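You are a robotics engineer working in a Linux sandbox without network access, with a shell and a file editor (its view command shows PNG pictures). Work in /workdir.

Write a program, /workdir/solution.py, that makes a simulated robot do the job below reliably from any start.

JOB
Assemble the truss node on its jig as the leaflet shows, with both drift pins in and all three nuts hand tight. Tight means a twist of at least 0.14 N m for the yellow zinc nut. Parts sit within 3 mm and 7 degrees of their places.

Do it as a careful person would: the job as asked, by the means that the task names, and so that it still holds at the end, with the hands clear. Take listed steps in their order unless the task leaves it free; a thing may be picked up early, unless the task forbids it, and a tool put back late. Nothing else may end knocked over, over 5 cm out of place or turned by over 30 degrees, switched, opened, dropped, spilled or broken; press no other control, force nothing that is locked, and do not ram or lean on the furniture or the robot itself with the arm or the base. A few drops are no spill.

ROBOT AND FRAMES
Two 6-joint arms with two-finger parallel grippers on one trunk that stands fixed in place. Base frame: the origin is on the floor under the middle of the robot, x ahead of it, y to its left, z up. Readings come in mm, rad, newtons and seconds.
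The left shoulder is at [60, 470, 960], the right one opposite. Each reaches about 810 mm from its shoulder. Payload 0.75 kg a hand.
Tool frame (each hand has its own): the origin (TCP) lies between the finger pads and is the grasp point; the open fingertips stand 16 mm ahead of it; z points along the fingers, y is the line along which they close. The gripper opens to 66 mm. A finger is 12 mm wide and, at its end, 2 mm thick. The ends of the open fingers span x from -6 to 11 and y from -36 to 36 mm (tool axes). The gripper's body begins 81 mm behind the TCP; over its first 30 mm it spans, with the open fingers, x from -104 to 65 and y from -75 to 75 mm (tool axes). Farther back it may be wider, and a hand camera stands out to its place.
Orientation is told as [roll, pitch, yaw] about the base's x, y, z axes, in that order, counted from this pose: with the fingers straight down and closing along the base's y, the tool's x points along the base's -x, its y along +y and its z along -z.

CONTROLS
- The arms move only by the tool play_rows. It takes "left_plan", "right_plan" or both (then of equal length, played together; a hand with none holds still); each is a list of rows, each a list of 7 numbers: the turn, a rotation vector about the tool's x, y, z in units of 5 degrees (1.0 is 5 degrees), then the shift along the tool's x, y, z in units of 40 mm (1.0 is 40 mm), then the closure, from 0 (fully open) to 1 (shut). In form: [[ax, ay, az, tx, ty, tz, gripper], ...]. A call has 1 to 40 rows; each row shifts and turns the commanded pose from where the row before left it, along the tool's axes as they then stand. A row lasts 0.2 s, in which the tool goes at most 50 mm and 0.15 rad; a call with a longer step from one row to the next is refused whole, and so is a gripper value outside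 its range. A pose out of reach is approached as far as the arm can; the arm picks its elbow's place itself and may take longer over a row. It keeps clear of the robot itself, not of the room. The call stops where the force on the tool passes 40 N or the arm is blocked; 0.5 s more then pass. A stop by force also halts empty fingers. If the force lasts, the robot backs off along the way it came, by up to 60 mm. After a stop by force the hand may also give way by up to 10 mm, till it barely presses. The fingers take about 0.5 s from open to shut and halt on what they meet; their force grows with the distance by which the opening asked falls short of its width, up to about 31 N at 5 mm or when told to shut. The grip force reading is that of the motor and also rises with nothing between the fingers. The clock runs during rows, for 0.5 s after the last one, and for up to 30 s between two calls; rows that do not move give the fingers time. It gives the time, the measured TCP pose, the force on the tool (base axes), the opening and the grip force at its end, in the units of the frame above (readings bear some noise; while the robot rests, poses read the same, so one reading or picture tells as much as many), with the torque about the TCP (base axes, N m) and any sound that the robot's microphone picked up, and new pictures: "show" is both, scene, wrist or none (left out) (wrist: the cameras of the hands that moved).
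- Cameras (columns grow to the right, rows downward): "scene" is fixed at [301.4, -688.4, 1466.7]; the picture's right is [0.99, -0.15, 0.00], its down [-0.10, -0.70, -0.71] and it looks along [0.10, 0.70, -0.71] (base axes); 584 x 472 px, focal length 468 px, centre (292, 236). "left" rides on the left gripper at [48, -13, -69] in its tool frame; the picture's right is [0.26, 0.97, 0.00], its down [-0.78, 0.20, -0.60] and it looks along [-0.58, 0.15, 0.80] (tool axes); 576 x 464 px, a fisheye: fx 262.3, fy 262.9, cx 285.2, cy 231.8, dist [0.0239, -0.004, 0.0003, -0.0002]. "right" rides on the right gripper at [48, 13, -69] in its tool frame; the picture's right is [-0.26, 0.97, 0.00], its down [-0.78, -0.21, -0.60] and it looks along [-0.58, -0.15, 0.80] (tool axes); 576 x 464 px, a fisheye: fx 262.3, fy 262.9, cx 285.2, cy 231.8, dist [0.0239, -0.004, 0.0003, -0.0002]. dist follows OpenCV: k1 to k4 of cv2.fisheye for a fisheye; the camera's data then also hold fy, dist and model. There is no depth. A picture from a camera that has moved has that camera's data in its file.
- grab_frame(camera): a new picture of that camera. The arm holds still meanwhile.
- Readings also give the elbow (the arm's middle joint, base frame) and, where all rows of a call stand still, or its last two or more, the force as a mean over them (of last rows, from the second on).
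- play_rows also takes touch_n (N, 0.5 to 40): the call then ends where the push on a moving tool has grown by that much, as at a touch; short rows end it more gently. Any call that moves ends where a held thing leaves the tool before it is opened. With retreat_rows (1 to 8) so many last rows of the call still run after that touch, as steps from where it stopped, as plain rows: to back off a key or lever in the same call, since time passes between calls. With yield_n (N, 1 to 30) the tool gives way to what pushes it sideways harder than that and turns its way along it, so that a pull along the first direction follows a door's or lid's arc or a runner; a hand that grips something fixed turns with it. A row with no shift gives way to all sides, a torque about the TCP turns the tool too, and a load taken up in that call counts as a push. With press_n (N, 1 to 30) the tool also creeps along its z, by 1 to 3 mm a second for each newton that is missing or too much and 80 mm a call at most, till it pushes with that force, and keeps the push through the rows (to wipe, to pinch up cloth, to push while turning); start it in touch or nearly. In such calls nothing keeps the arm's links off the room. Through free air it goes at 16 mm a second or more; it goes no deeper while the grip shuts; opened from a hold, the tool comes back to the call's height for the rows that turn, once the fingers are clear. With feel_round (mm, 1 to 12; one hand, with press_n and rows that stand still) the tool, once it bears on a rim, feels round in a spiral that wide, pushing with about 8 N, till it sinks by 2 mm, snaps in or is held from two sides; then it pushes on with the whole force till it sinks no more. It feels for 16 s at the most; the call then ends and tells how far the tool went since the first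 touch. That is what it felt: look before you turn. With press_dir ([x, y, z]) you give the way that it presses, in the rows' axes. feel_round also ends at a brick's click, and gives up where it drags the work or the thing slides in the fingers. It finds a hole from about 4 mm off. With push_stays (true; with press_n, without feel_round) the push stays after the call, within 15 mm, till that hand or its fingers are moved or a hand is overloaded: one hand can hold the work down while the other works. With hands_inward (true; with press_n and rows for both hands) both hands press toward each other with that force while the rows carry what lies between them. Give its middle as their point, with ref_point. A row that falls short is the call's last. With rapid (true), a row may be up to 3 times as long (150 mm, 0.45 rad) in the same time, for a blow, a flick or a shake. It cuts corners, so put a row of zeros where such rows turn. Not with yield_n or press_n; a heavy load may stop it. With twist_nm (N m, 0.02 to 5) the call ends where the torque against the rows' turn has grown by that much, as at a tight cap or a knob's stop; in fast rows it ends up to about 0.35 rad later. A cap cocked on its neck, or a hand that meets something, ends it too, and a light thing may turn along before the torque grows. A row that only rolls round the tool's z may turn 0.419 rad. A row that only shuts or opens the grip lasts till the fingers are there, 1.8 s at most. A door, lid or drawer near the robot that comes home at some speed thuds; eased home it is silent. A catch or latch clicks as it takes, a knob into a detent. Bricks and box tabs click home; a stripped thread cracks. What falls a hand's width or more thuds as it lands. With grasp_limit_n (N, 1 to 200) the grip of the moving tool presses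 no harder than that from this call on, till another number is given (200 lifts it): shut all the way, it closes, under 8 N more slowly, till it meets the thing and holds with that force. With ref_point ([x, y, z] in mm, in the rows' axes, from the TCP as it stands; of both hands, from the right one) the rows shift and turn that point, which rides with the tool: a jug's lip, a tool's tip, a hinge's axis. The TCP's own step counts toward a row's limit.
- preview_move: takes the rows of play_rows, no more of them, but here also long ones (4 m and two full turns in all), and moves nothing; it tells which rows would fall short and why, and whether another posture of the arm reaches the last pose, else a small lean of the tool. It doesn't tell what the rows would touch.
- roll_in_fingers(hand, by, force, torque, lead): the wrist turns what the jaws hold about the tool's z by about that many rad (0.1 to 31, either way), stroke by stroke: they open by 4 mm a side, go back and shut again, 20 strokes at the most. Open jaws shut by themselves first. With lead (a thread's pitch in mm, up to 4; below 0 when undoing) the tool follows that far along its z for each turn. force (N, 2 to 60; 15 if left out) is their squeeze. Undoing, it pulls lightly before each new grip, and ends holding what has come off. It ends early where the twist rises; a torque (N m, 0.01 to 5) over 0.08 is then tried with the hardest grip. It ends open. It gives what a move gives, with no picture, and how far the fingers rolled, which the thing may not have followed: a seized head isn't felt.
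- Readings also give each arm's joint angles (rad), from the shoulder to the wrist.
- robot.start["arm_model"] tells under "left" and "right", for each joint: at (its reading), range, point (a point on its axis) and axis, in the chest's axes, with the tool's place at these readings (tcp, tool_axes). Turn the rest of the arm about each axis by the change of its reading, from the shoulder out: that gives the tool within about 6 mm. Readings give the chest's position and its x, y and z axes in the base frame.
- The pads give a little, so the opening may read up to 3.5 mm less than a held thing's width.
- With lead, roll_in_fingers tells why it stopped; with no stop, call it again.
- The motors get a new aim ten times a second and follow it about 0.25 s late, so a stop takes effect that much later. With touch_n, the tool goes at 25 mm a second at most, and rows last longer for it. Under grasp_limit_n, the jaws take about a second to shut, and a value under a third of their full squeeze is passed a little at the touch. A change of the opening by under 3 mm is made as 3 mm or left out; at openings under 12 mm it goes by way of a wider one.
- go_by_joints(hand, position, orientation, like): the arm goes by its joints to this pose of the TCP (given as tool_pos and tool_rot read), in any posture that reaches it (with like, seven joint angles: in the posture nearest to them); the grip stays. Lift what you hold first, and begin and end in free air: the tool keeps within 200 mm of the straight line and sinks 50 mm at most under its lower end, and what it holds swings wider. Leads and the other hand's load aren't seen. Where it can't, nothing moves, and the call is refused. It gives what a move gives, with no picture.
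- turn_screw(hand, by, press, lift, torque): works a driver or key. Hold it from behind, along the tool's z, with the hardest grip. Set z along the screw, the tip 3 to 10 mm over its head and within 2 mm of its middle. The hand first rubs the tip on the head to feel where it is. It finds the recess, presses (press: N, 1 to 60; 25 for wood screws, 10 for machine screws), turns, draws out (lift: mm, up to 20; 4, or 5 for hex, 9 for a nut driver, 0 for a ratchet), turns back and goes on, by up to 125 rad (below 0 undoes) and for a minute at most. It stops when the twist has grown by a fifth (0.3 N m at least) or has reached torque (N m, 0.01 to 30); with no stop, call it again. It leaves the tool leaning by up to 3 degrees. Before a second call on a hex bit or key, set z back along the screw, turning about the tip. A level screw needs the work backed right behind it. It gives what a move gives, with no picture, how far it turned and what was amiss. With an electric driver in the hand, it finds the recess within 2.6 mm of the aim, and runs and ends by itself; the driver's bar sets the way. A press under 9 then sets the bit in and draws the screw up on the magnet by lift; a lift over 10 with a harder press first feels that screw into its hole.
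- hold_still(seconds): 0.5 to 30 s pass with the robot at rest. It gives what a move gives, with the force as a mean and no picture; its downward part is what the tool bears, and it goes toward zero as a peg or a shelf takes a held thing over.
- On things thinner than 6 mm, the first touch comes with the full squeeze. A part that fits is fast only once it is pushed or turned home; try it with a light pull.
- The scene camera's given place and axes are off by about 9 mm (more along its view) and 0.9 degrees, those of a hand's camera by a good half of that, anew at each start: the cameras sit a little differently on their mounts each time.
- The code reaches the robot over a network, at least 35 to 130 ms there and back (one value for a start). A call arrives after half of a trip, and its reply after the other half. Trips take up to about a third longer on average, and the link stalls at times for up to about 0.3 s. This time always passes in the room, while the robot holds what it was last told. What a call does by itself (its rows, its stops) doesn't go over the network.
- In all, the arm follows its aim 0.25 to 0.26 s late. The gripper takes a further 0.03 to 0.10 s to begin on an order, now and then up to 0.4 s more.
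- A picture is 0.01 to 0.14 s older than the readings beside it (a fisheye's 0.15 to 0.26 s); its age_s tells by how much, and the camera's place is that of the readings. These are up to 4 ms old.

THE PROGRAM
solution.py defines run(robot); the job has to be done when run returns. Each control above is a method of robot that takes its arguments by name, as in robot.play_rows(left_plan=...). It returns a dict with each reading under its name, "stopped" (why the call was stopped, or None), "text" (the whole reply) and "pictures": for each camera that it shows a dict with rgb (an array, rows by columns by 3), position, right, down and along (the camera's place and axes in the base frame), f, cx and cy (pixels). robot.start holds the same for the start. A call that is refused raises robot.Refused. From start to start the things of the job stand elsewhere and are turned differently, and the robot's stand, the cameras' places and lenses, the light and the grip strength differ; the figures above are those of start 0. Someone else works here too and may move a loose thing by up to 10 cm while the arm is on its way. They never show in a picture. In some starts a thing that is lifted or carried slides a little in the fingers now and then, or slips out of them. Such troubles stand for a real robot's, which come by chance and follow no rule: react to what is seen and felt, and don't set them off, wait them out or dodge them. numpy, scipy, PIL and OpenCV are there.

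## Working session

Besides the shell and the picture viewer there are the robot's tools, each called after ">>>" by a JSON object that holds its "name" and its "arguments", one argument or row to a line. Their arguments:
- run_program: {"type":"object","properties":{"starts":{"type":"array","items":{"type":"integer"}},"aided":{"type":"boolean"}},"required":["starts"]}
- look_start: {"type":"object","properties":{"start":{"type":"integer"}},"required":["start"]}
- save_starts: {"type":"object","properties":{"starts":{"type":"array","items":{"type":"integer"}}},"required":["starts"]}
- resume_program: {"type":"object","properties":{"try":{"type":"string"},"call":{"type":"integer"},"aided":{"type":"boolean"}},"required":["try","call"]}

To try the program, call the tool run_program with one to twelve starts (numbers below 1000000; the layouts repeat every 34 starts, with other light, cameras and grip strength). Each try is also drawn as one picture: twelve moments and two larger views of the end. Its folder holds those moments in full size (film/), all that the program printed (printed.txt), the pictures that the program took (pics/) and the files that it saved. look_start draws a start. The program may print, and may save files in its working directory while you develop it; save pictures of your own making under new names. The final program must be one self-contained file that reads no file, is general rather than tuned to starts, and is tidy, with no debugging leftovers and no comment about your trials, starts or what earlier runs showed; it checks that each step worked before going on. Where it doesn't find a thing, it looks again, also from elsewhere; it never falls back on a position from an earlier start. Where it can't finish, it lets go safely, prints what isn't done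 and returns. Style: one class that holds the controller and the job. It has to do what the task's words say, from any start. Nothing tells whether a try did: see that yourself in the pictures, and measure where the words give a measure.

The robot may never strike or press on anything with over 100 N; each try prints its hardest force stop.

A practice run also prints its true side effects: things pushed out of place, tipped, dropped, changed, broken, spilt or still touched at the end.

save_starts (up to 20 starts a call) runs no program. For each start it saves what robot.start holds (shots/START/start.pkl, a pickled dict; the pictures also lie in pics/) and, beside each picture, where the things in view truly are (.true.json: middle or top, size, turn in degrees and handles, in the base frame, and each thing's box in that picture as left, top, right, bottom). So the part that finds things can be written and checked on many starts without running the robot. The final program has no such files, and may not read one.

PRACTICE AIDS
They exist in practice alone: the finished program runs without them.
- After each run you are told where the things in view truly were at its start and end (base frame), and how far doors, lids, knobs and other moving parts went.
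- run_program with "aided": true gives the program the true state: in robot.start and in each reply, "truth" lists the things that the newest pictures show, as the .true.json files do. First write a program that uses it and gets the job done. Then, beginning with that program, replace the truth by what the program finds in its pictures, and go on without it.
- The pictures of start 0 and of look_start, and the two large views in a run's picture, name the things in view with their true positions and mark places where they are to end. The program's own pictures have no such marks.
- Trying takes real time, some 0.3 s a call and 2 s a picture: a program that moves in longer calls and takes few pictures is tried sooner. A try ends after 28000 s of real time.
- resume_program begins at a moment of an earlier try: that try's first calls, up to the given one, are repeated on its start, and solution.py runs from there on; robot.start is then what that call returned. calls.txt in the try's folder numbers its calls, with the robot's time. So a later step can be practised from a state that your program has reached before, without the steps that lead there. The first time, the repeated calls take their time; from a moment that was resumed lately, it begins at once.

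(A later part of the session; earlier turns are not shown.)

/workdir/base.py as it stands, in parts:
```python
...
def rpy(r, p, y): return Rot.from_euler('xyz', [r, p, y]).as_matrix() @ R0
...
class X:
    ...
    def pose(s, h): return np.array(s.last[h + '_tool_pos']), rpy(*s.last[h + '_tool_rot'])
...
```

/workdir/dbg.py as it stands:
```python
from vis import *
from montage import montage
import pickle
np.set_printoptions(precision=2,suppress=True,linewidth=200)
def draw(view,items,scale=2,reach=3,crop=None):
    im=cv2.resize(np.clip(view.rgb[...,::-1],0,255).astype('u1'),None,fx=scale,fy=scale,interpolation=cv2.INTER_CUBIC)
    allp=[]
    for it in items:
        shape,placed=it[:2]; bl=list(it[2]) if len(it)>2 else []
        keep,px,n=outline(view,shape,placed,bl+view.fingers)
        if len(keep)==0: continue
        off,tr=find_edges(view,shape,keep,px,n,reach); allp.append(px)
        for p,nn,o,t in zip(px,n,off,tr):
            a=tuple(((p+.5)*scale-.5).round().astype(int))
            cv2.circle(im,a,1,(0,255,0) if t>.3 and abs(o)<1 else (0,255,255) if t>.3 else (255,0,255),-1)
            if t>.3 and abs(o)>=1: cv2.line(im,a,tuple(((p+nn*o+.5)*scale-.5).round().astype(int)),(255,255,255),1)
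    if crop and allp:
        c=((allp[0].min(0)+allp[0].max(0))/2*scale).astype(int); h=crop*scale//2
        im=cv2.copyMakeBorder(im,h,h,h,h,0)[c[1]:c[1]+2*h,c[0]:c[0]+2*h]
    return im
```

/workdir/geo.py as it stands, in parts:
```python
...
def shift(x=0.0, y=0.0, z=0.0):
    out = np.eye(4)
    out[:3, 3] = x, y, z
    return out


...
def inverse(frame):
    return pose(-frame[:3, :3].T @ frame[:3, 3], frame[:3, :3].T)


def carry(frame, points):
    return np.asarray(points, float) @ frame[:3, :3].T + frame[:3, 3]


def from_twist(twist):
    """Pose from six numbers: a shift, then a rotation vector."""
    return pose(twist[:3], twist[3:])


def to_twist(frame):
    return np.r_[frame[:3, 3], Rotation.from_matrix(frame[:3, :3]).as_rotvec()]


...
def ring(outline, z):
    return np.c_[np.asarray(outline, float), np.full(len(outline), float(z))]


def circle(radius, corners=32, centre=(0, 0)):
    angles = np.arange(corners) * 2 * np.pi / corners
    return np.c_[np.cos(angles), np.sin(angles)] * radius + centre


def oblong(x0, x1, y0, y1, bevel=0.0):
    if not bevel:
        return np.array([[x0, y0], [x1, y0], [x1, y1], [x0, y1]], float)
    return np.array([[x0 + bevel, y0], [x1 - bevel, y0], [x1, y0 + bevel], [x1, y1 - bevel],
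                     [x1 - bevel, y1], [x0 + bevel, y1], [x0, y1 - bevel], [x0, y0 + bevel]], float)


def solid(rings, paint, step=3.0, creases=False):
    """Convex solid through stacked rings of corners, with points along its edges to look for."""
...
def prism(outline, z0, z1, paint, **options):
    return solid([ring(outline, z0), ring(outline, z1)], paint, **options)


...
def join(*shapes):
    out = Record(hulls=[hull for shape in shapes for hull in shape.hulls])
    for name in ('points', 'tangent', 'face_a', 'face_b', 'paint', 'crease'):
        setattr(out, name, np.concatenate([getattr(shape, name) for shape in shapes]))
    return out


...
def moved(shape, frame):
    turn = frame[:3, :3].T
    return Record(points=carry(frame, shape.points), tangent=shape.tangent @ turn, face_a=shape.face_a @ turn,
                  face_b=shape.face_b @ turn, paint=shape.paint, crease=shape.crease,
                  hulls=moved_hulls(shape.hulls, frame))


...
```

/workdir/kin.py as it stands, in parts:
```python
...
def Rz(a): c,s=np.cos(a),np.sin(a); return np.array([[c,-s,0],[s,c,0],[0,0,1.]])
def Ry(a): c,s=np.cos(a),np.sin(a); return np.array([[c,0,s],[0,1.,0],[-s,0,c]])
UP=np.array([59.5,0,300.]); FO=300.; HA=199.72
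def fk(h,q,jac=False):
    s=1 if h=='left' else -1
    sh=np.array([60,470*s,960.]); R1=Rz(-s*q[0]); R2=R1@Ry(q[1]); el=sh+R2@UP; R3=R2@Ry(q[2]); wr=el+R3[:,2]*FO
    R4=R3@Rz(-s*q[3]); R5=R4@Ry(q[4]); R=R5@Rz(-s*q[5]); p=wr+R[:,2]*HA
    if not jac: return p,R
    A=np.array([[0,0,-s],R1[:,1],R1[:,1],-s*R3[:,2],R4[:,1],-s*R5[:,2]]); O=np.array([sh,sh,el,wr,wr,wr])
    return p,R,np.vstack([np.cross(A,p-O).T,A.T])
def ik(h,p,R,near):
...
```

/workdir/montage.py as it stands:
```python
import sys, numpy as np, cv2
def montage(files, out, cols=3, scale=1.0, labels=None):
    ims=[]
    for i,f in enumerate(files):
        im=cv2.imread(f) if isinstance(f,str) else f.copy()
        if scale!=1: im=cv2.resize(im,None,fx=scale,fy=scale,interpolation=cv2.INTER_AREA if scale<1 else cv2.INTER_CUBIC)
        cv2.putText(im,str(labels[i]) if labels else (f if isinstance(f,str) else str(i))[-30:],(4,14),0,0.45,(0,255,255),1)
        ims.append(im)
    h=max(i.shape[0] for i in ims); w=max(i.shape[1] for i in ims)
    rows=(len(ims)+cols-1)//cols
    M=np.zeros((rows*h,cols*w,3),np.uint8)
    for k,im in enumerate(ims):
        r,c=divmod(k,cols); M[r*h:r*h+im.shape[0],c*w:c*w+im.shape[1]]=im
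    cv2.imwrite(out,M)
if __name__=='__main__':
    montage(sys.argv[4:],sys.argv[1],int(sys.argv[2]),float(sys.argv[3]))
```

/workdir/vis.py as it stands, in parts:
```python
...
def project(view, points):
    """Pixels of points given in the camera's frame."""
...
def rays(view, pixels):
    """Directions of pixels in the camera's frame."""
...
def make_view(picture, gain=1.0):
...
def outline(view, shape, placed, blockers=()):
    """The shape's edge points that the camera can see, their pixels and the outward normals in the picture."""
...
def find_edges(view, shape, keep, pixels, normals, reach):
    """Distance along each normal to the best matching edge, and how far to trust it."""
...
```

View /workdir/tmp/m.png

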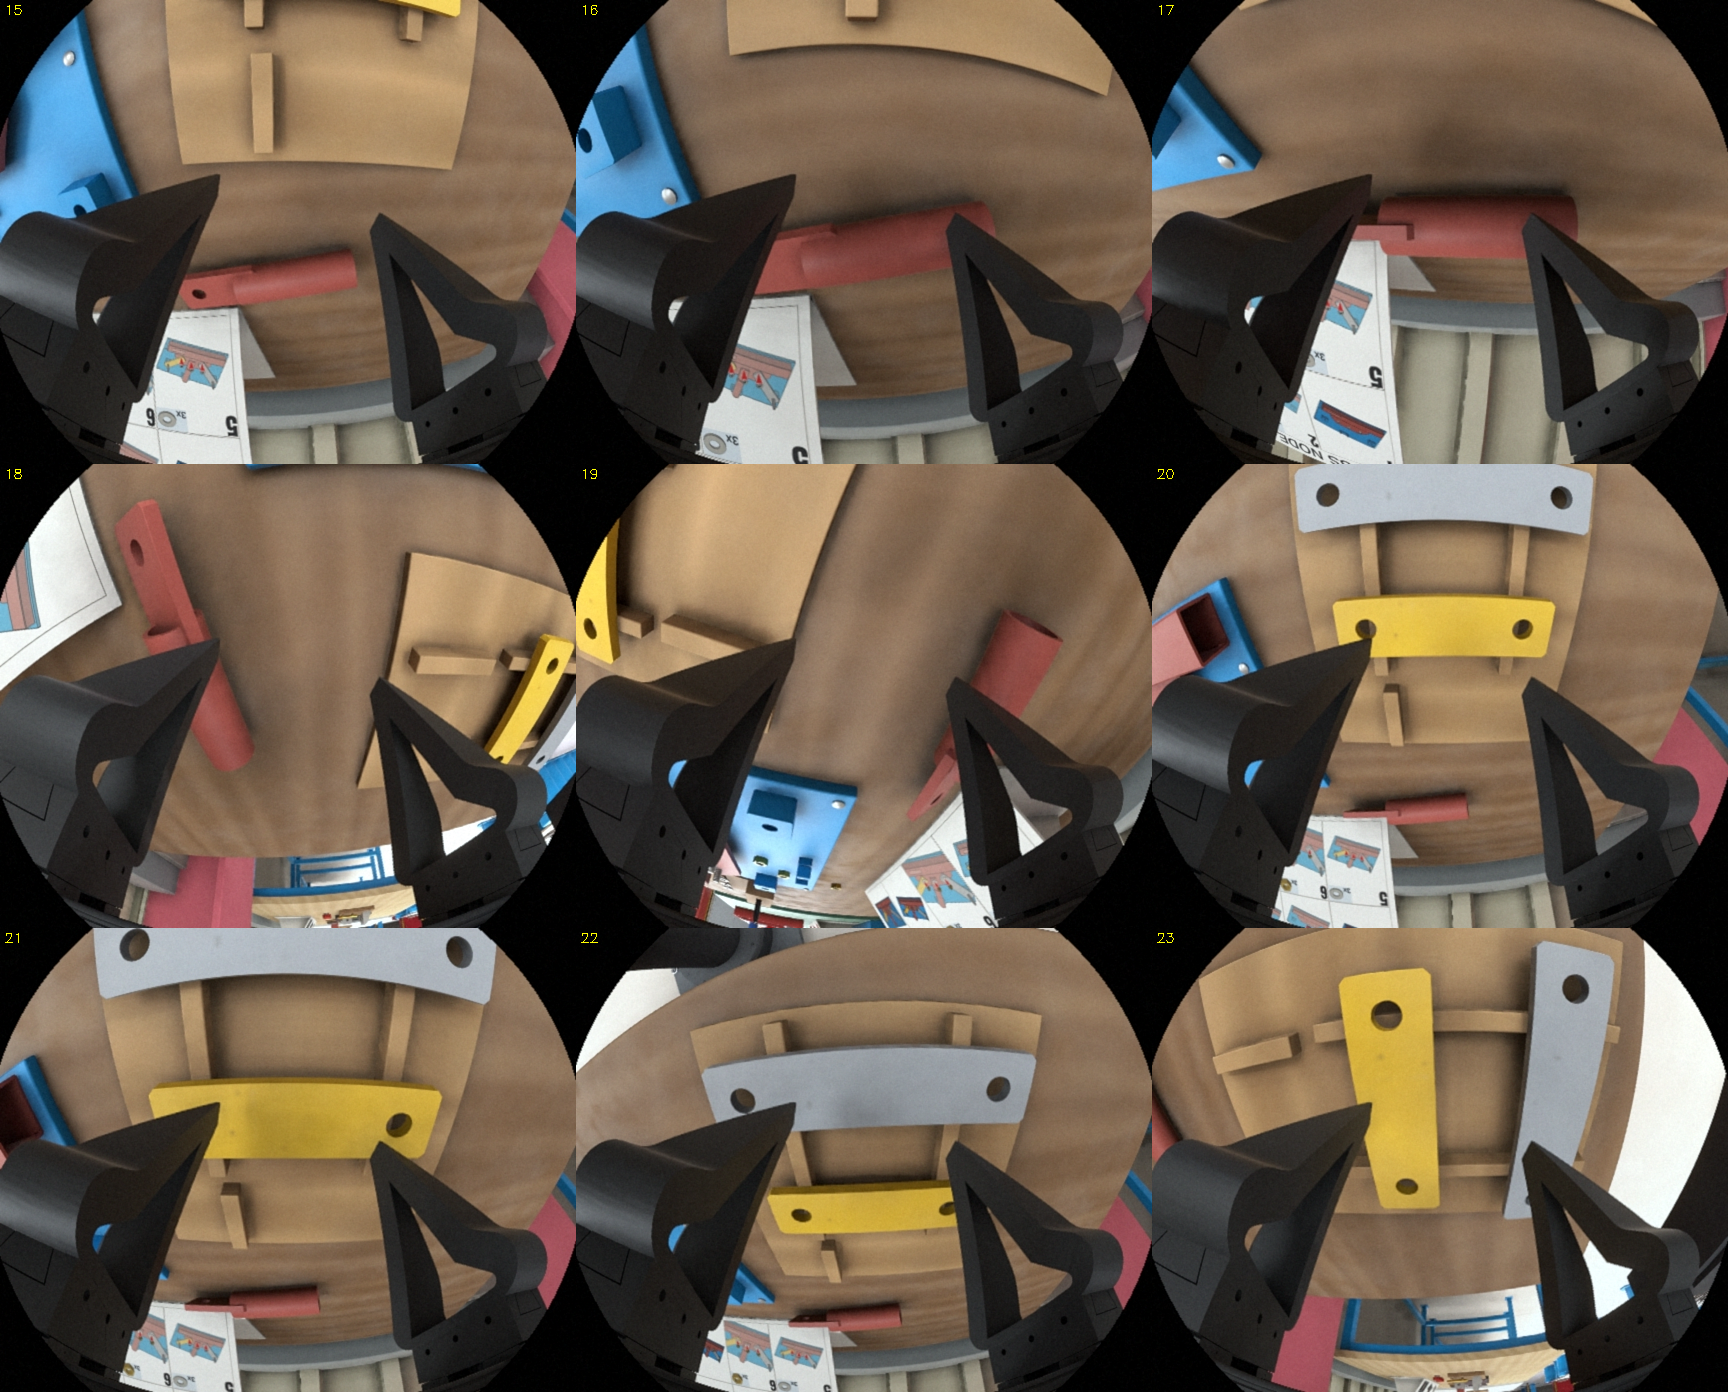

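```bash
cd /workdir && cat > tmp/err1.py <<'EOF'
from ba import *
from kin import *
from base import rpy
from scipy.optimize import least_squares
P,poses,idx,J=pickle.load(open('tmp/jig3.pkl','rb'))
V=pickle.load(open('tmp/V7.pkl','rb'))
def grav(h,q):
    # gravity torque shapes
    s=1 if h=='left' else -1
    p,R,Jc=fk(h,q,True)
    sh=np.array([60,470*s,960.]); R2=Rz(-s*q[0])@Ry(q[1]); el=sh+R2@UP; wr=p-R[:,2]*HA
    A=Jc[3:].T; O=np.array([sh,sh,el,wr,wr,wr])
    masses=[((sh+el)/2,0.8,1),((el+wr)/2,0.7,2),(wr+R[:,2]*70+R[:,0]*0,0.9,5)]
    t=np.zeros(6)
    for c,m,j in masses:
        for k in range(j+1): t[k]+=A[k]@np.cross(c-O[k],[0,0,-9.81*m])/1000
    return t
for h in('left','right'):
    D=[]
    for i,T in zip(idx,poses):
        if V[i]['h']!=h: continue
        o=V[i]['o']; v=make_view(V[i]['pic']); tool=pose(o[h+'_tool_pos'],rpy(*o[h+'_tool_rot']))
        q=ik(h,tool[:3,3],tool[:3,:3],0)
        D.append((q,inverse(tool)@v.frame,J@inverse(T),grav(h,q)))
    def res(x,reg=True):
        out=[]
        for q,M,C,g in D:
            p,R=fk(h,q+x[:6]+x[12:18]*g); Cm=shift(x[18],x[19])@pose(p,R)@M@from_twist(x[6:12])
            out.append(np.r_[Cm[:3,3]-C[:3,3],np.degrees(Rot.from_matrix(Cm[:3,:3]@C[:3,:3].T).as_rotvec())*3])
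        out=np.array(out)
        if not reg: return out
        return np.r_[out.ravel(),x[:6]/0.03,x[6:9]/6,x[9:12]/0.02,x[12:18]/[1e-4,.01,.01,.05,.05,.05],x[18:]/1]
    r=least_squares(res,np.zeros(20)); x=r.x
    sd=np.sqrt(np.diag(np.linalg.inv(r.jac.T@r.jac)))
    print(h,'dq deg',np.degrees(x[:6]),np.degrees(sd[:6]),'\nmount',x[6:9],np.degrees(x[9:12]),sd[6:9],np.degrees(sd[9:12]),'\nsag mrad/Nm',x[12:18]*1000,sd[12:18]*1000,x[18:])
    print(np.c_[res(x,False)/[1,1,1,3,3,3],[d[0] for d in D],[d[3] for d in D]])
    print(D[0][1])
EOF
python3 tmp/err1.py
```

```text
left dq deg [ 0.2  -0.19  0.16 -0.35 -0.93 -1.21] [0.1  0.55 0.86 0.12 0.27 0.95] 
mount [-4.22 -3.99 -7.71] [-0.55 -0.39  0.56] [1.   0.84 0.92] [0.12 0.57 0.76] 
sag mrad/Nm [-0.    0.35  1.22 -1.68 -1.08 -0.  ] [ 0.1   1.06  4.5  49.97 10.97 50.  ] [-1.06  0.08]
[[ 0.57  0.01 -0.96  0.11 -0.07  0.08  0.76  0.7   0.97  0.    1.49  0.87  0.    8.33  3.65 -0.   -0.01 -0.  ]
 [ 0.54  0.34 -0.05 -0.01  0.04  0.08  0.89  0.79  0.86  0.    1.25  0.87  0.    8.81  3.81 -0.    0.14 -0.  ]
 [ 0.38  0.37 -0.07  0.03 -0.07 -0.07  0.83  0.65  1.31 -0.    1.22 -0.    0.    7.86  3.39  0.   -0.02 -0.  ]
 [-0.18  0.32  0.29  0.02  0.02 -0.01  0.87  0.78  1.1   0.    1.11  0.87  0.    8.57  3.59 -0.    0.09 -0.  ]
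 [ 0.22  0.26  0.2  -0.07  0.08 -0.05  0.92  0.9   0.97 -0.    0.96  0.    0.    9.04  3.72  0.    0.19  0.  ]
 [-0.24  0.31  0.17 -0.08  0.16 -0.06  0.91  0.91  1.    0.    0.64  0.    0.    9.18  3.82 -0.    0.35 -0.  ]
 [ 0.02 -0.32  0.02  0.16  0.02  0.04  0.64  0.89  1.04  0.    1.25  0.    0.    8.72  3.41 -0.   -0.03 -0.  ]
 [-0.13 -0.35  0.22  0.05  0.18 -0.02  0.63  0.79  1.29 -0.    0.85  0.    0.    8.33  3.34  0.    0.13  0.  ]
 [ 0.21 -0.86 -0.03 -0.18 -0.03  0.03  0.74  0.89  1.05 -0.    0.79  0.35  0.    8.99  3.67  0.    0.25  0.  ]
 [-0.34 -0.5   0.07 -0.08  0.18 -0.08  0.77  0.95  1.   -0.01  0.61  0.01  0.    9.22  3.76  0.    0.34  0.  ]
 [-0.02 -0.45 -0.22 -0.02  0.11 -0.1   0.71  0.8   1.08 -0.    1.3   2.26  0.    8.51  3.49  0.   -0.02  0.  ]
 [ 0.41  0.08  0.23 -0.03 -0.07 -0.02  0.82  0.65  1.33  0.    1.19 -1.22  0.    7.85  3.35 -0.   -0.02  0.  ]
 [-0.1   0.4  -0.05 -0.02 -0.09 -0.1   0.76  0.48  1.67 -0.    1.02 -0.53  0.    6.79  3.06  0.   -0.02  0.  ]
 [-0.27  0.25  0.47  0.02 -0.08 -0.04  0.88  0.66  1.28 -0.    1.39  0.86  0.    7.85  3.3   0.   -0.12 -0.  ]
 [-0.    0.05 -0.18 -0.08  0.05  0.04  0.8   0.67  1.22 -0.    1.28 -2.27  0.    8.03  3.47  0.   -0.02 -0.  ]]
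[[  0.26  -0.78  -0.58  47.04]
 [  0.97   0.21   0.15 -12.82]
 [ -0.    -0.6    0.8  -69.86]
 [  0.     0.     0.     1.  ]]
right dq deg [-1.26  0.34  0.22  3.09 -0.06  0.68] [0.14 0.8  1.22 0.24 0.46 0.96] 
mount [3.71 3.41 4.96] [-0.38  0.12  0.33] [1.04 1.6  1.73] [0.24 0.59 0.77] 
sag mrad/Nm [-0.   -1.09  0.08  2.7   3.65  0.  ] [ 0.1   1.44  6.07 49.94 22.3  50.  ] [ 0.16 -0.37]
[[-0.46  0.7  -0.19  0.09 -0.01  0.02  0.8   0.61  1.13  0.    1.42  0.87  0.    7.94  3.62 -0.   -0.01 -0.  ]
 [-0.   -0.   -0.18  0.02 -0.13 -0.01  0.86  0.81  1.05 -0.    1.13  0.87  0.    8.68  3.62  0.    0.09  0.  ]
 [ 0.01 -0.5   0.18 -0.05 -0.05 -0.02  0.77  0.81  1.15  0.    0.94  0.    0.    8.63  3.54 -0.    0.14 -0.  ]
 [ 0.19 -0.2   0.4   0.11  0.11 -0.01  0.67  0.92  0.96 -0.    1.29  0.01  0.    8.87  3.49  0.   -0.01  0.  ]
 [ 0.57 -0.14 -0.39 -0.2  -0.16  0.    0.9   0.9   1.04 -0.01  0.84 -0.03  0.    8.99  3.66  0.    0.22  0.  ]
 [-0.46  0.51  0.25 -0.1   0.02 -0.1   0.73  0.58  1.43  0.    1.17 -0.87  0.    7.5   3.32 -0.   -0.02 -0.  ]]
[[ -0.26  -0.78  -0.58  48.81]
 [  0.97  -0.2   -0.15  13.5 ]
 [  0.    -0.6    0.8  -69.79]
 [  0.     0.     0.     1.  ]]
```

```bash
cd /workdir && python3 -c "
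import pickle,cv2,numpy as np
from montage import montage
V=pickle.load(open('tmp/V7.pkl','rb'))
def g(im): return (255*(im[...,::-1]/255.)**0.55).astype('u1')
I=(24,26,28,42,44,46)
montage([g(V[i]['pic']['rgb']) for i in I],'tmp/m.png',3,1.15,[str(i) for i in I])
I=(47,48,49,50,51,52)
montage([g(V[i]['pic']['rgb']) for i in I],'tmp/m2.png',3,1.15,[str(i) for i in I])
"
```

```text
(no output)
```

View /workdir/tmp/m.png

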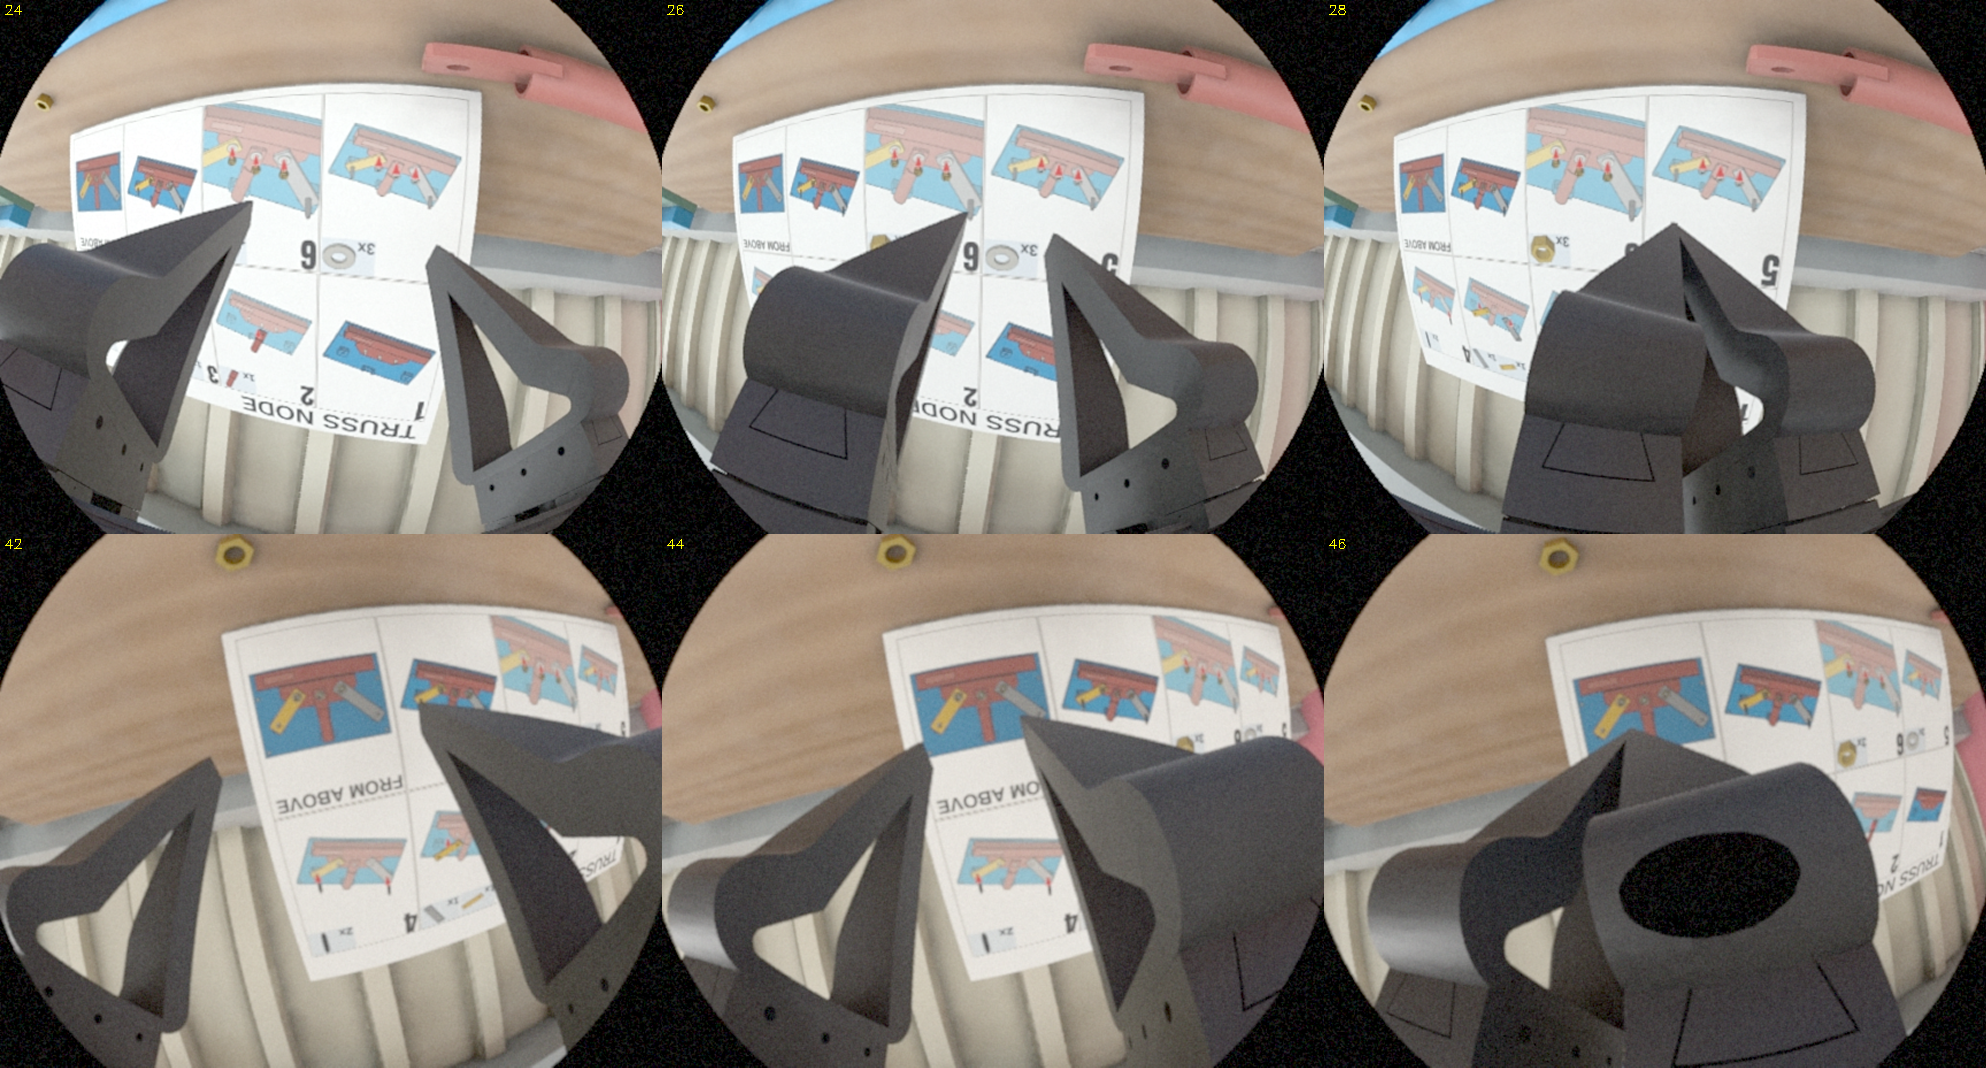

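View /workdir/tmp/m2.png

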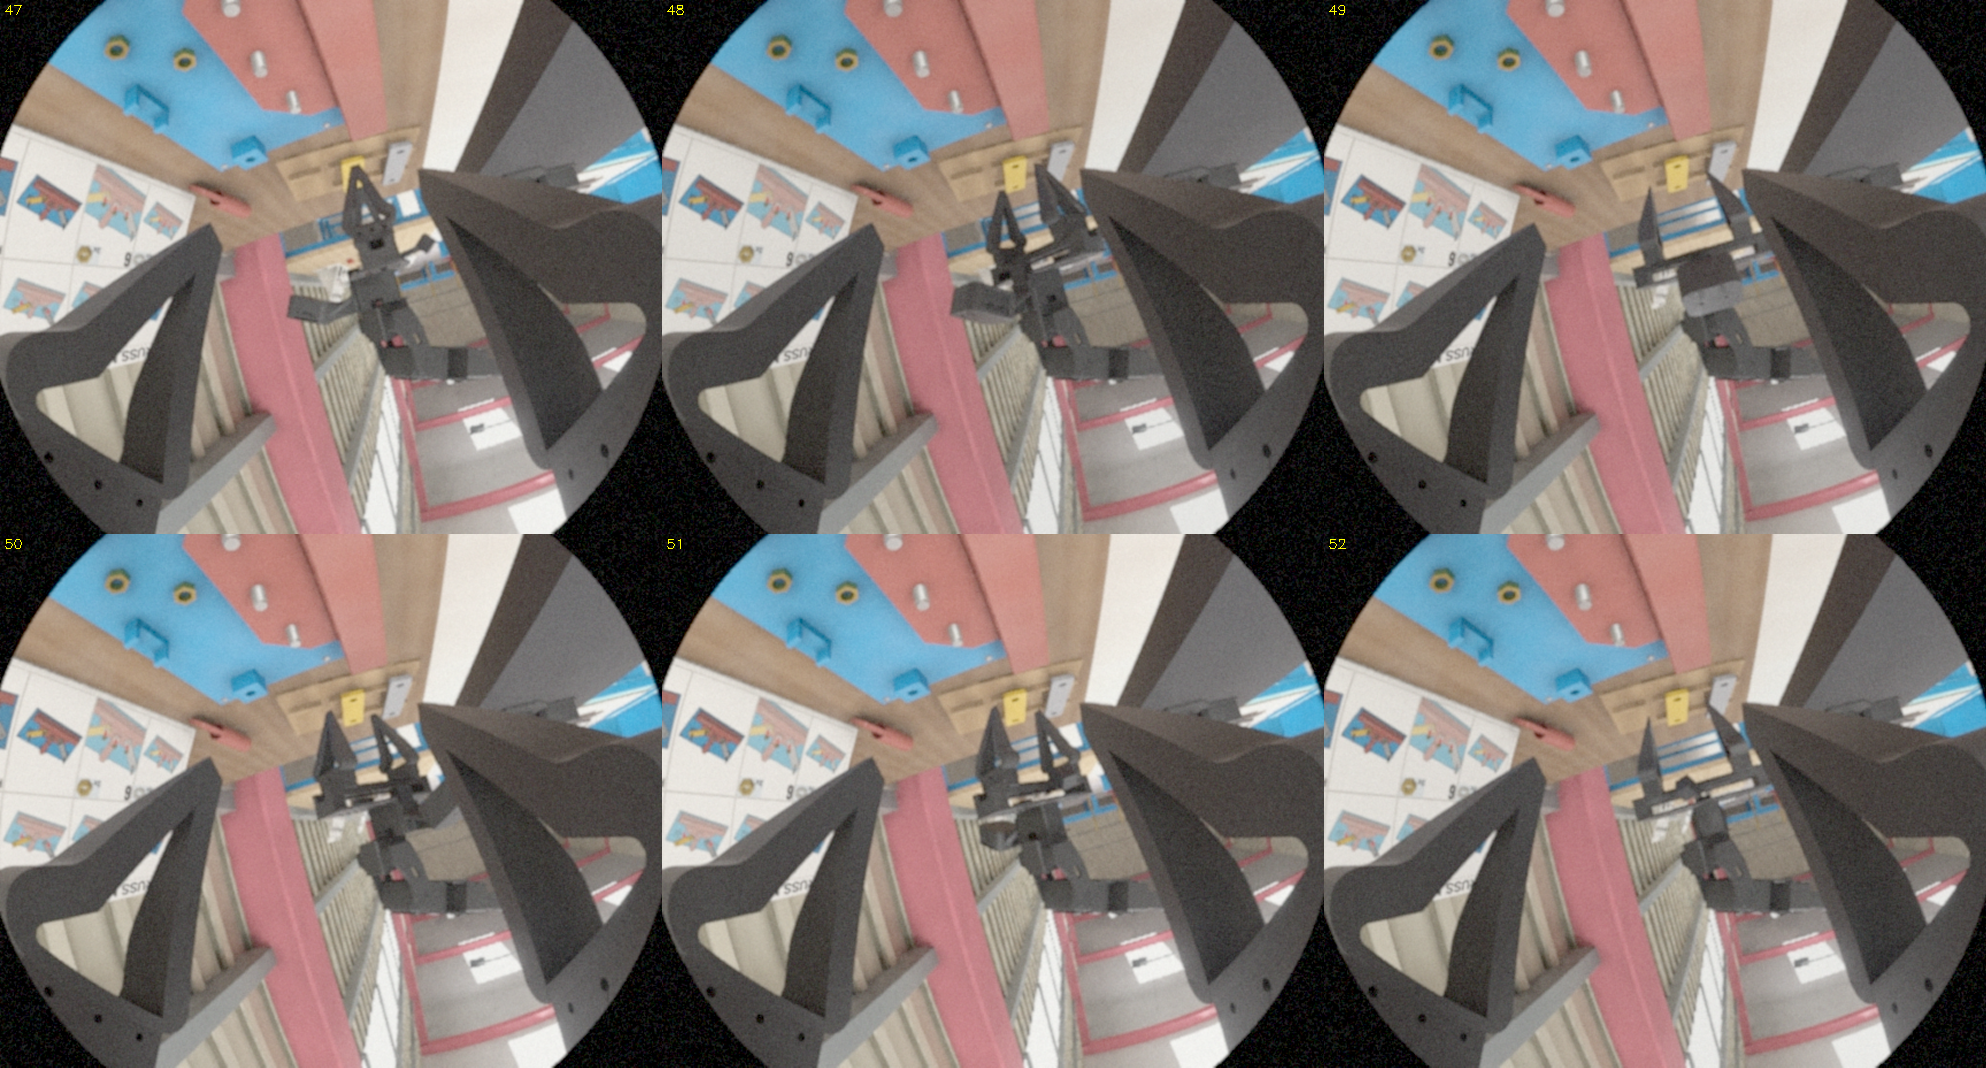

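```bash
cd /workdir && cat > gba.py <<'EOF'
from dbg import *
def gbundle(scene,P,sig,reaches,extra=None,verbose=True,eps=1e-4):
    """scene(P)->[(view,shape,placed,blockers)]; sig: dict name->prior sd; extra(P)->residual vector"""
    P=dict(P); P0=dict(P); free=list(sig)
    for reach in reaches:
        S=scene(P); obs=[]
        for v,s,T,bl in S:
            keep,px,nm=outline(v,s,T,list(bl)+v.fingers)
            off,tr=find_edges(v,s,keep,px,nm,reach) if len(keep) else (np.zeros(0),np.zeros(0)); obs.append((keep,px,nm,off,tr))
        e0=extra(P) if extra else np.zeros(0); J=[]; E=[]
        for k in free:
            Q=dict(P); Q[k]+=eps
            J.append(np.concatenate([((project(v,carry(T,s.points[o[0]]))-o[1])*o[2]).sum(1) for (v,s,T,bl),o in zip(scene(Q),obs)])/eps)
            E.append((extra(Q)-e0)/eps if extra else e0)
        J=np.array(J).T; E=np.array(E).T; off=np.concatenate([o[3] for o in obs]); tr=np.concatenate([o[4] for o in obs])
        pr=np.array([1/sig[k]**2 for k in free]); away=np.array([P0[k]-P[k] for k in free]); x=np.zeros(len(free))
        for width in np.geomspace(reach,max(.5,reach/5),6):
            r=off-J@x; w=tr/(1+(r/width)**2)**2/width**2/3
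            H=(J.T*w)@J+np.diag(pr)+E.T@E; x=np.linalg.solve(H,(J.T*w)@off+pr*away-E.T@e0)
        for k,d in zip(free,x): P[k]+=d
    sd=np.sqrt(np.diag(np.linalg.inv(H)))
    if verbose:
        g=(tr>.5)&(abs(r)<1.5); print('rms',r[g].std().round(3),'n',g.sum(),'of',len(r),'extra',(e0**2).sum().round(1),len(e0))
        print(' '.join(f'{k}={P[k]:.3f}({s:.2f})' for k,s in zip(free,sd)))
    return P
def tw(P,n): return from_twist(np.array([P[n+str(i)] for i in range(6)])*[1,1,1,np.pi/180,np.pi/180,np.pi/180])
def addtw(P,sig,n,mm,deg):
    s=np.r_[np.ones(3)*mm,np.ones(3)*deg]
    for i in range(6): P.setdefault(n+str(i),0.); sig[n+str(i)]=s[i]
EOF
cat > tmp/fm0.py <<'EOF'
from gba import *
from base import rpy
V=pickle.load(open('tmp/V7.pkl','rb'))
M={}
for h,i,x in(('left',24,[-4.22,-3.99,-7.71,-.55,-.39,.56]),('right',42,[3.71,3.41,4.96,-.38,.12,.33])):
    o=V[i]['o']; v=make_view(V[i]['pic']); M[h]=inverse(pose(o[h+'_tool_pos'],rpy(*o[h+'_tool_rot'])))@v.frame@from_twist(np.r_[x[:3],np.radians(x[3:])]); print(M[h])
def hit(h,px,y):
    v=make_view(V[24 if h=='left' else 42]['pic']); d=M[h][:3,:3]@rays(v,np.array(px)/1.15); return M[h][:3,3]+d*(y-M[h][1,3])/d[1]
for n,px in dict(tipA=(437,245),tipB=(427,262),low=(455,476),apex=(448,291),holeL=(473,471),holeR=(572,405),knee=(520,372),knee2=(530,345),bulge=(590,372),bulge2=(593,415)).items(): print(n,hit('left',px,33),hit('left',px,34))
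for n,px in dict(tipA=(251,202),tipB=(251,224),low=(163,460),apex=(224,252),holeL=(158,447),knee2=(157,276),bulge=(88,340)).items(): print(n,hit('left',px,-33),hit('left',px,-34))
for n,px in dict(tipA=(210,224),tipB=(222,247),low=(186,488),apex=(194,275),holeL=(163,484),holeR=(36,400)).items(): print(n,hit('right',px,-33),hit('right',px,-34))
EOF
python3 tmp/fm0.py
```

```text
[[  0.24  -0.77  -0.59  53.6 ]
 [  0.97   0.19   0.15 -18.39]
 [ -0.    -0.6    0.8  -73.5 ]
 [  0.     0.     0.     1.  ]]
[[ -0.26  -0.77  -0.58  41.42]
 [  0.97  -0.21  -0.15  16.1 ]
 [ -0.    -0.6    0.8  -68.28]
 [  0.     0.     0.     1.  ]]
tipA [ 8.69 33.   13.19] [ 7.81 34.   14.88]
tipB [ 0.38 33.   13.93] [-0.66 34.   15.63]
low [-16.08  33.   -57.19] [-17.43  34.   -56.88]
apex [ 4.16 33.   -6.41] [ 3.2  34.   -5.11]
holeL [ -8.47  33.   -58.29] [ -9.68  34.   -58.  ]
holeR [ 23.36  33.   -58.04] [ 22.77  34.   -57.74]
knee [ 15.36  33.   -44.76] [ 14.62  34.   -44.2 ]
knee2 [ 20.75  33.   -41.75] [ 20.11  34.   -41.13]
bulge [ 29.56  33.   -55.42] [ 29.09  34.   -55.07]
bulge2 [ 26.36  33.   -62.05] [ 25.83  34.   -61.82]
tipA [  7.44 -33.    16.07] [  4.29 -34.    22.2 ]
tipB [ -4.74 -33.    22.37] [ -8.74 -34.    28.93]
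low [ -0.37 -33.   -62.13] [ -4.06 -34.   -61.35]
apex [  9.35 -33.   -15.83] [  6.32 -34.   -11.89]
holeL [  4.55 -33.   -61.31] [  1.2  -34.   -60.47]
knee2 [ 29.12 -33.   -48.73] [ 27.44 -34.   -47.03]
bulge [ 33.55 -33.   -62.2 ] [ 32.18 -34.   -61.42]
tipA [  7.4  -33.    15.73] [  6.71 -34.    17.44]
tipB [ -2.1  -33.    15.75] [ -2.98 -34.    17.46]
low [-18.44 -33.   -57.19] [-19.65 -34.   -56.96]
apex [  2.95 -33.    -5.84] [  2.16 -34.    -4.57]
holeL [-10.72 -33.   -58.62] [-11.78 -34.   -58.42]
holeR [ 21.66 -33.   -57.95] [ 21.26 -34.   -57.74]
```

```bash
cd /workdir && cat > tmp/fm1.py <<'EOF'
from gba import *
from kin import *
from base import rpy
V=pickle.load(open('tmp/V7.pkl','rb'))
Pj,poses,idx,J=pickle.load(open('tmp/jig3.pkl','rb'))
I={'left':[24,25,26,27,28],'right':[42,43,44,45,46]}
views={i:make_view(V[i]['pic']) for h in I for i in I[h]}
def toolpose(i): o=V[i]['o'];h=V[i]['h']; return pose(o[h+'_tool_pos'],rpy(*o[h+'_tool_rot']))
M0={h:inverse(toolpose(I[h][0]))@views[I[h][0]].frame for h in I}
K=[(V[i]['h'],ik(V[i]['h'],toolpose(i)[:3,3],toolpose(i)[:3,:3],0),J@inverse(T)) for i,T in zip(idx,poses)]
P=dict(zt=16,xa=-1,xb=7.5,yi0=0,yo0=2,xc=-14,xd=20,yi1=1,yo1=15,yo1b=15,bx=17,bz=-54,br=12.5,byi=1,byo=18,xe=-17,yi2=1.3,jx=0,jy=0)
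sig={k:3 for k in P}; sig.update(zt=.3,jx=1,jy=1)
for h,x,dq in(('left',[-4.22,-3.99,-7.71,-.55,-.39,.56],[.2,-.19,.16,-.35,-.93,-1.21]),('right',[3.71,3.41,4.96,-.38,.12,.33],[-1.26,.34,.22,3.09,-.06,.68])):
    for i in range(6): P[h+str(i)]=x[i]; P[h+'q'+str(i)]=dq[i]; sig[h+'q'+str(i)]=2
    addtw(P,sig,h,5,1)
def finger(P):
    p=Record(**P)
    tip=ring([(p.xa,p.yi0),(p.xb,p.yi0),(p.xb,p.yo0),(p.xa,p.yo0)],p.zt)
    root=ring([(p.xc,p.yi1),(p.xd,p.yi1),(p.xd,p.yo1),(p.xc,p.yo1b)],-42)
    wedge=solid([root,tip],DARK,step=1.51)
    bulge=moved(prism(circle(p.br,32,(p.bz,p.bx)),p.byi,p.byo,DARK,step=1.51),pose(turn=[[0,1,0],[0,0,1],[1,0,0]]))
    base=prism(oblong(-14,24,1.5,16),-90,-43,DARK,step=50); base.paint[:]=BLUE
    return join(wedge,bulge,base)
def scene(P):
    F=finger(P); out=[]
    for h in I:
        C=inverse(M0[h]@tw(P,h))
        for i in I[h]:
            w=V[i]['o'][h+'_width']
            S=join(moved(F,shift(y=w/2)),moved(F,shift(y=-w/2)@np.diag([1,-1,1,1.])))
            out.append((views[i],S,C,[]))
    return out
def extra(P):
    out=[]
    for h,q,C in K:
        Cm=shift(P['jx'],P['jy'])@pose(*fk(h,q+np.radians([P[h+'q'+str(i)] for i in range(6)])))@M0[h]@tw(P,h)
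        d=to_twist(inverse(C)@Cm); out.append(np.r_[d[:3]/.5,np.degrees(d[3:])/.15])
    return np.concatenate(out)
if __name__=='__main__':
    P=gbundle(scene,P,sig,(16,12,8,6,4,3,2,2),extra)
    pickle.dump(P,open('tmp/fing1.pkl','wb'))
    S=scene(P)
    for v,*_ in S: v.rgb=(255*(v.rgb/255)**.6)
    montage([draw(S[k][0],[S[k][1:3]],1.15) for k in(0,2,4,5,7,9)],'tmp/m.png',3)
EOF
sed -i 's/scale=2,reach=3/scale=2,reach=3/; s/fx=scale,fy=scale/fx=scale,fy=scale/' dbg.py; time python3 tmp/fm1.py
```

```text
rms 0.539 n 1505 of 2708 extra 48.6 126
zt=15.884(0.26) xa=-1.509(0.22) xb=8.382(0.20) yi0=0.113(0.05) yo0=1.482(0.18) xc=-21.729(0.29) xd=20.561(0.19) yi1=5.633(0.11) yo1=25.356(0.23) yo1b=15.000(3.00) bx=15.993(0.22) bz=-52.216(0.29) br=12.530(0.12) byi=0.192(0.10) byo=24.636(0.09) xe=-17.000(3.00) yi2=1.300(3.00) jx=-1.398(0.56) jy=-0.162(0.50) leftq0=0.118(0.06) leftq1=0.055(0.11) leftq2=0.261(0.21) leftq3=-0.366(0.05) leftq4=-0.880(0.12) leftq5=-1.867(0.09) left0=-5.227(0.10) left1=-4.314(0.22) left2=-8.290(0.23) left3=-0.528(0.05) left4=-0.055(0.05) left5=0.082(0.03) rightq0=-1.307(0.06) rightq1=-0.020(0.13) rightq2=-0.331(0.25) rightq3=3.226(0.08) rightq4=0.445(0.16) rightq5=0.508(0.11) right0=2.812(0.10) right1=2.660(0.23) right2=6.468(0.23) right3=-0.560(0.06) right4=0.010(0.06) right5=0.366(0.03)
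real	0m3.926s
user	0m4.725s
sys	0m0.110s
```

View /workdir/tmp/m.png

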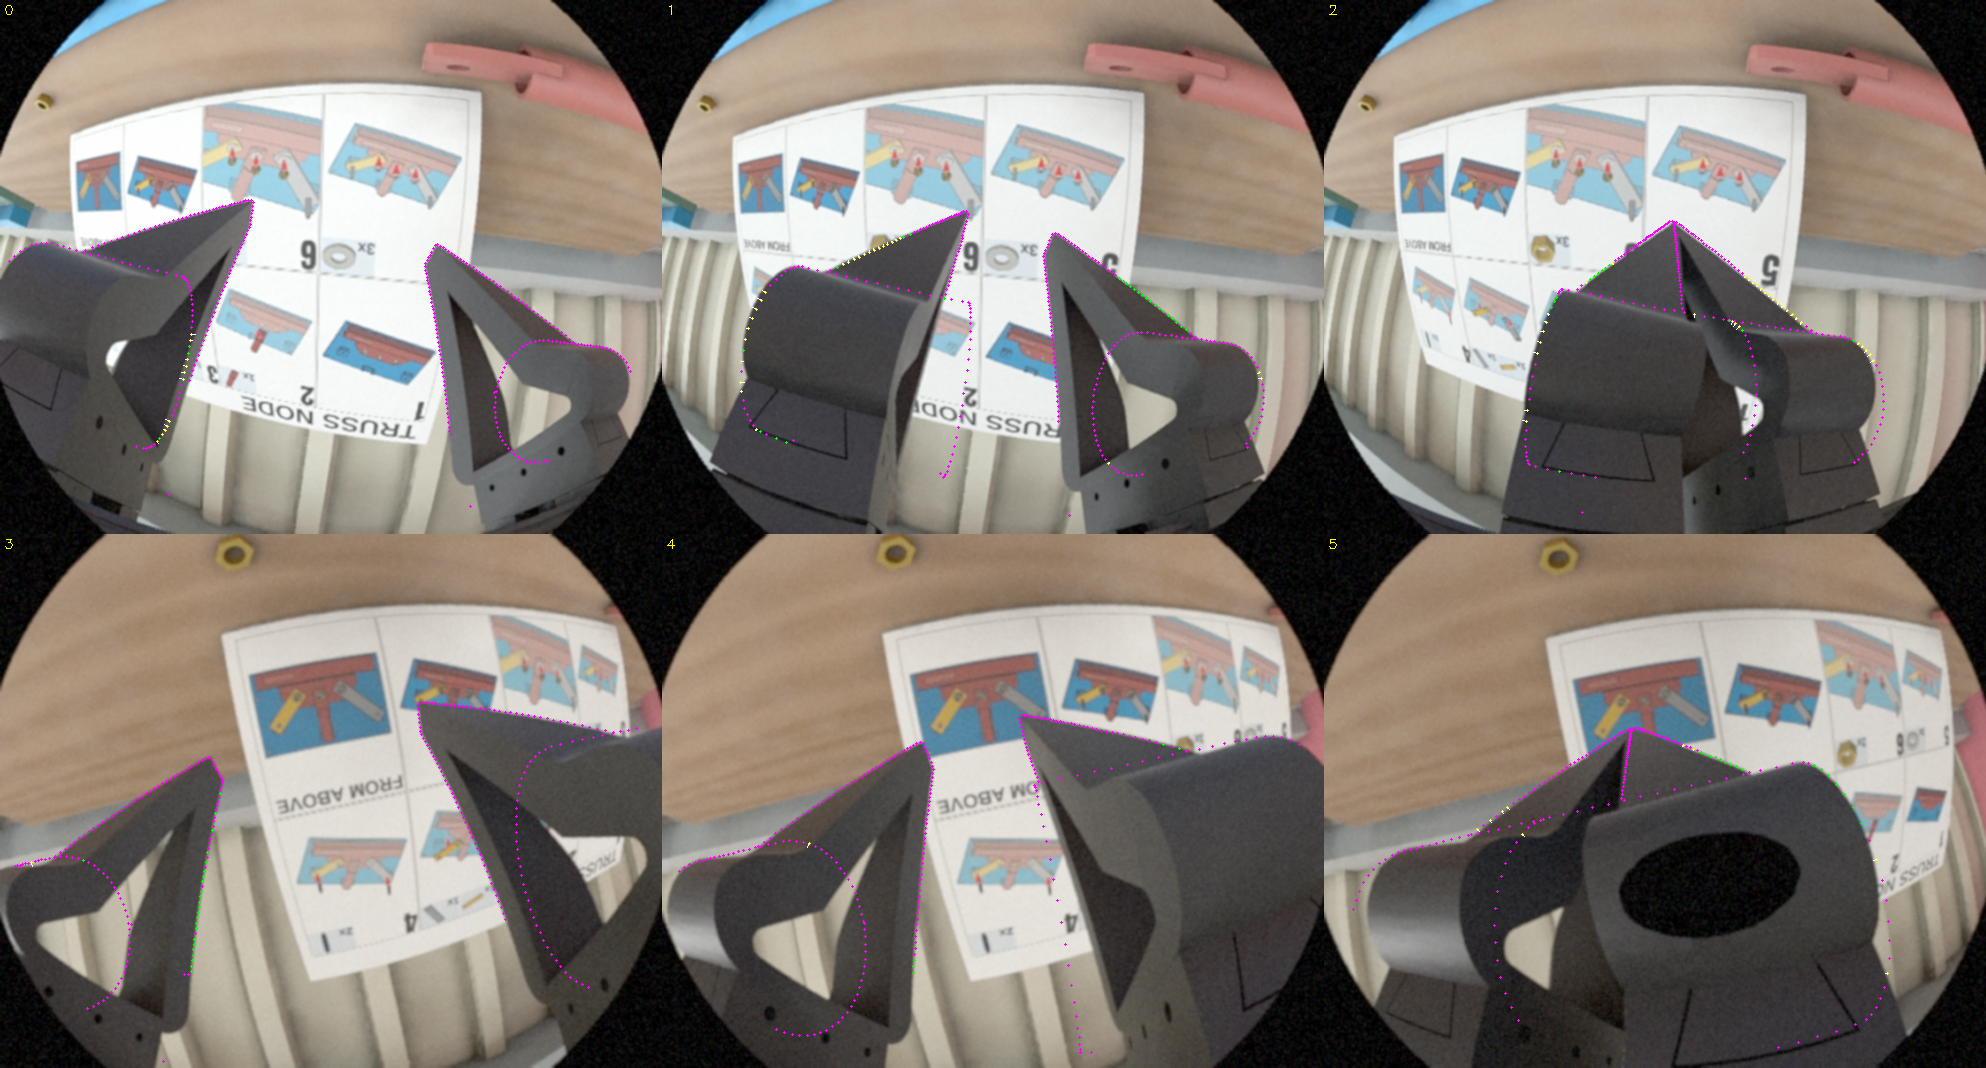

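```bash
cd /workdir && cat > tmp/fm2.py <<'EOF'
import tmp.fm1 as m
from tmp.fm1 import *
P=pickle.load(open('tmp/fing1.pkl','rb'))
for k in('xe','yi2','yo1b','byi'): P.pop(k); sig.pop(k)
P.update(bs=0.,bt=0.,br2=12.5,xd2=20.5,xa2=-1.5,xb2=8.4); sig.update(bs=.3,bt=.3,br2=3,xd2=3,xa2=1,xb2=1)
def finger(P):
    p=Record(**P)
    tip=ring([(p.xa,p.yi0),(p.xb,p.yi0),(p.xb2,p.yo0),(p.xa2,p.yo0)],p.zt)
    root=ring([(p.xc,p.yi1),(p.xd,p.yi1),(p.xd2,p.yo1),(p.xc,p.yo1)],-42)
    wedge=solid([root,tip],DARK,step=1.513)
    c=circle(1,32); 
    a=np.c_[p.bx+c[:,0]*p.br2,np.zeros(32),p.bz+c[:,1]*p.br2]; a[:,1]=p.yi0+(p.yi1-p.yi0)*(p.zt-a[:,2])/(p.zt+42)
    b=np.c_[p.bx+c[:,0]*p.br,p.byo+c[:,0]*p.br*p.bs+c[:,1]*p.br*p.bt,p.bz+c[:,1]*p.br]
    bulge=solid([a,b],DARK,step=2.51)
    base=prism(oblong(-22,24,7,24),-90,-42.5,DARK,step=500); base.paint[:]=BLUE
    return join(wedge,bulge,base)
m.finger=finger
for k in('br2','xd2'): pass
if __name__=='__main__':
    P=gbundle(scene,P,sig,(8,6,4,3,2,2),extra)
    pickle.dump(P,open('tmp/fing2.pkl','wb'))
    S=scene(P)
    montage([draw(S[k][0],[S[k][1:3]],1.15) for k in(0,2,3,5,7,8)],'tmp/m.png',3)
EOF
time python3 tmp/fm2.py
```

```text
rms 0.387 n 1512 of 2153 extra 45.6 126
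zt=15.823(0.24) xa=-1.573(0.21) xb=8.462(0.30) yi0=0.068(0.05) yo0=1.878(0.21) xc=-22.701(0.21) xd=19.380(1.91) yi1=6.010(0.06) yo1=27.474(0.23) bx=16.338(0.27) bz=-50.139(0.28) br=11.036(0.21) byo=25.176(0.30) jx=-1.968(0.56) jy=-0.290(0.50) leftq0=0.064(0.06) leftq1=0.111(0.11) leftq2=0.127(0.21) leftq3=-0.363(0.05) leftq4=-0.797(0.12) leftq5=-1.722(0.09) left0=-5.050(0.09) left1=-4.447(0.21) left2=-8.211(0.21) left3=-0.536(0.05) left4=-0.180(0.05) left5=0.237(0.03) rightq0=-1.329(0.06) rightq1=0.028(0.13) rightq2=-0.422(0.25) rightq3=3.209(0.08) rightq4=0.435(0.16) rightq5=0.655(0.12) right0=2.706(0.11) right1=2.817(0.21) right2=6.580(0.22) right3=-0.491(0.06) right4=0.099(0.07) right5=0.232(0.03) bs=0.109(0.03) bt=-0.031(0.02) br2=9.852(0.21) xd2=19.759(0.19) xa2=-1.500(1.00) xb2=8.250(0.20)
real	0m2.725s
user	0m3.309s
sys	0m0.159s
```

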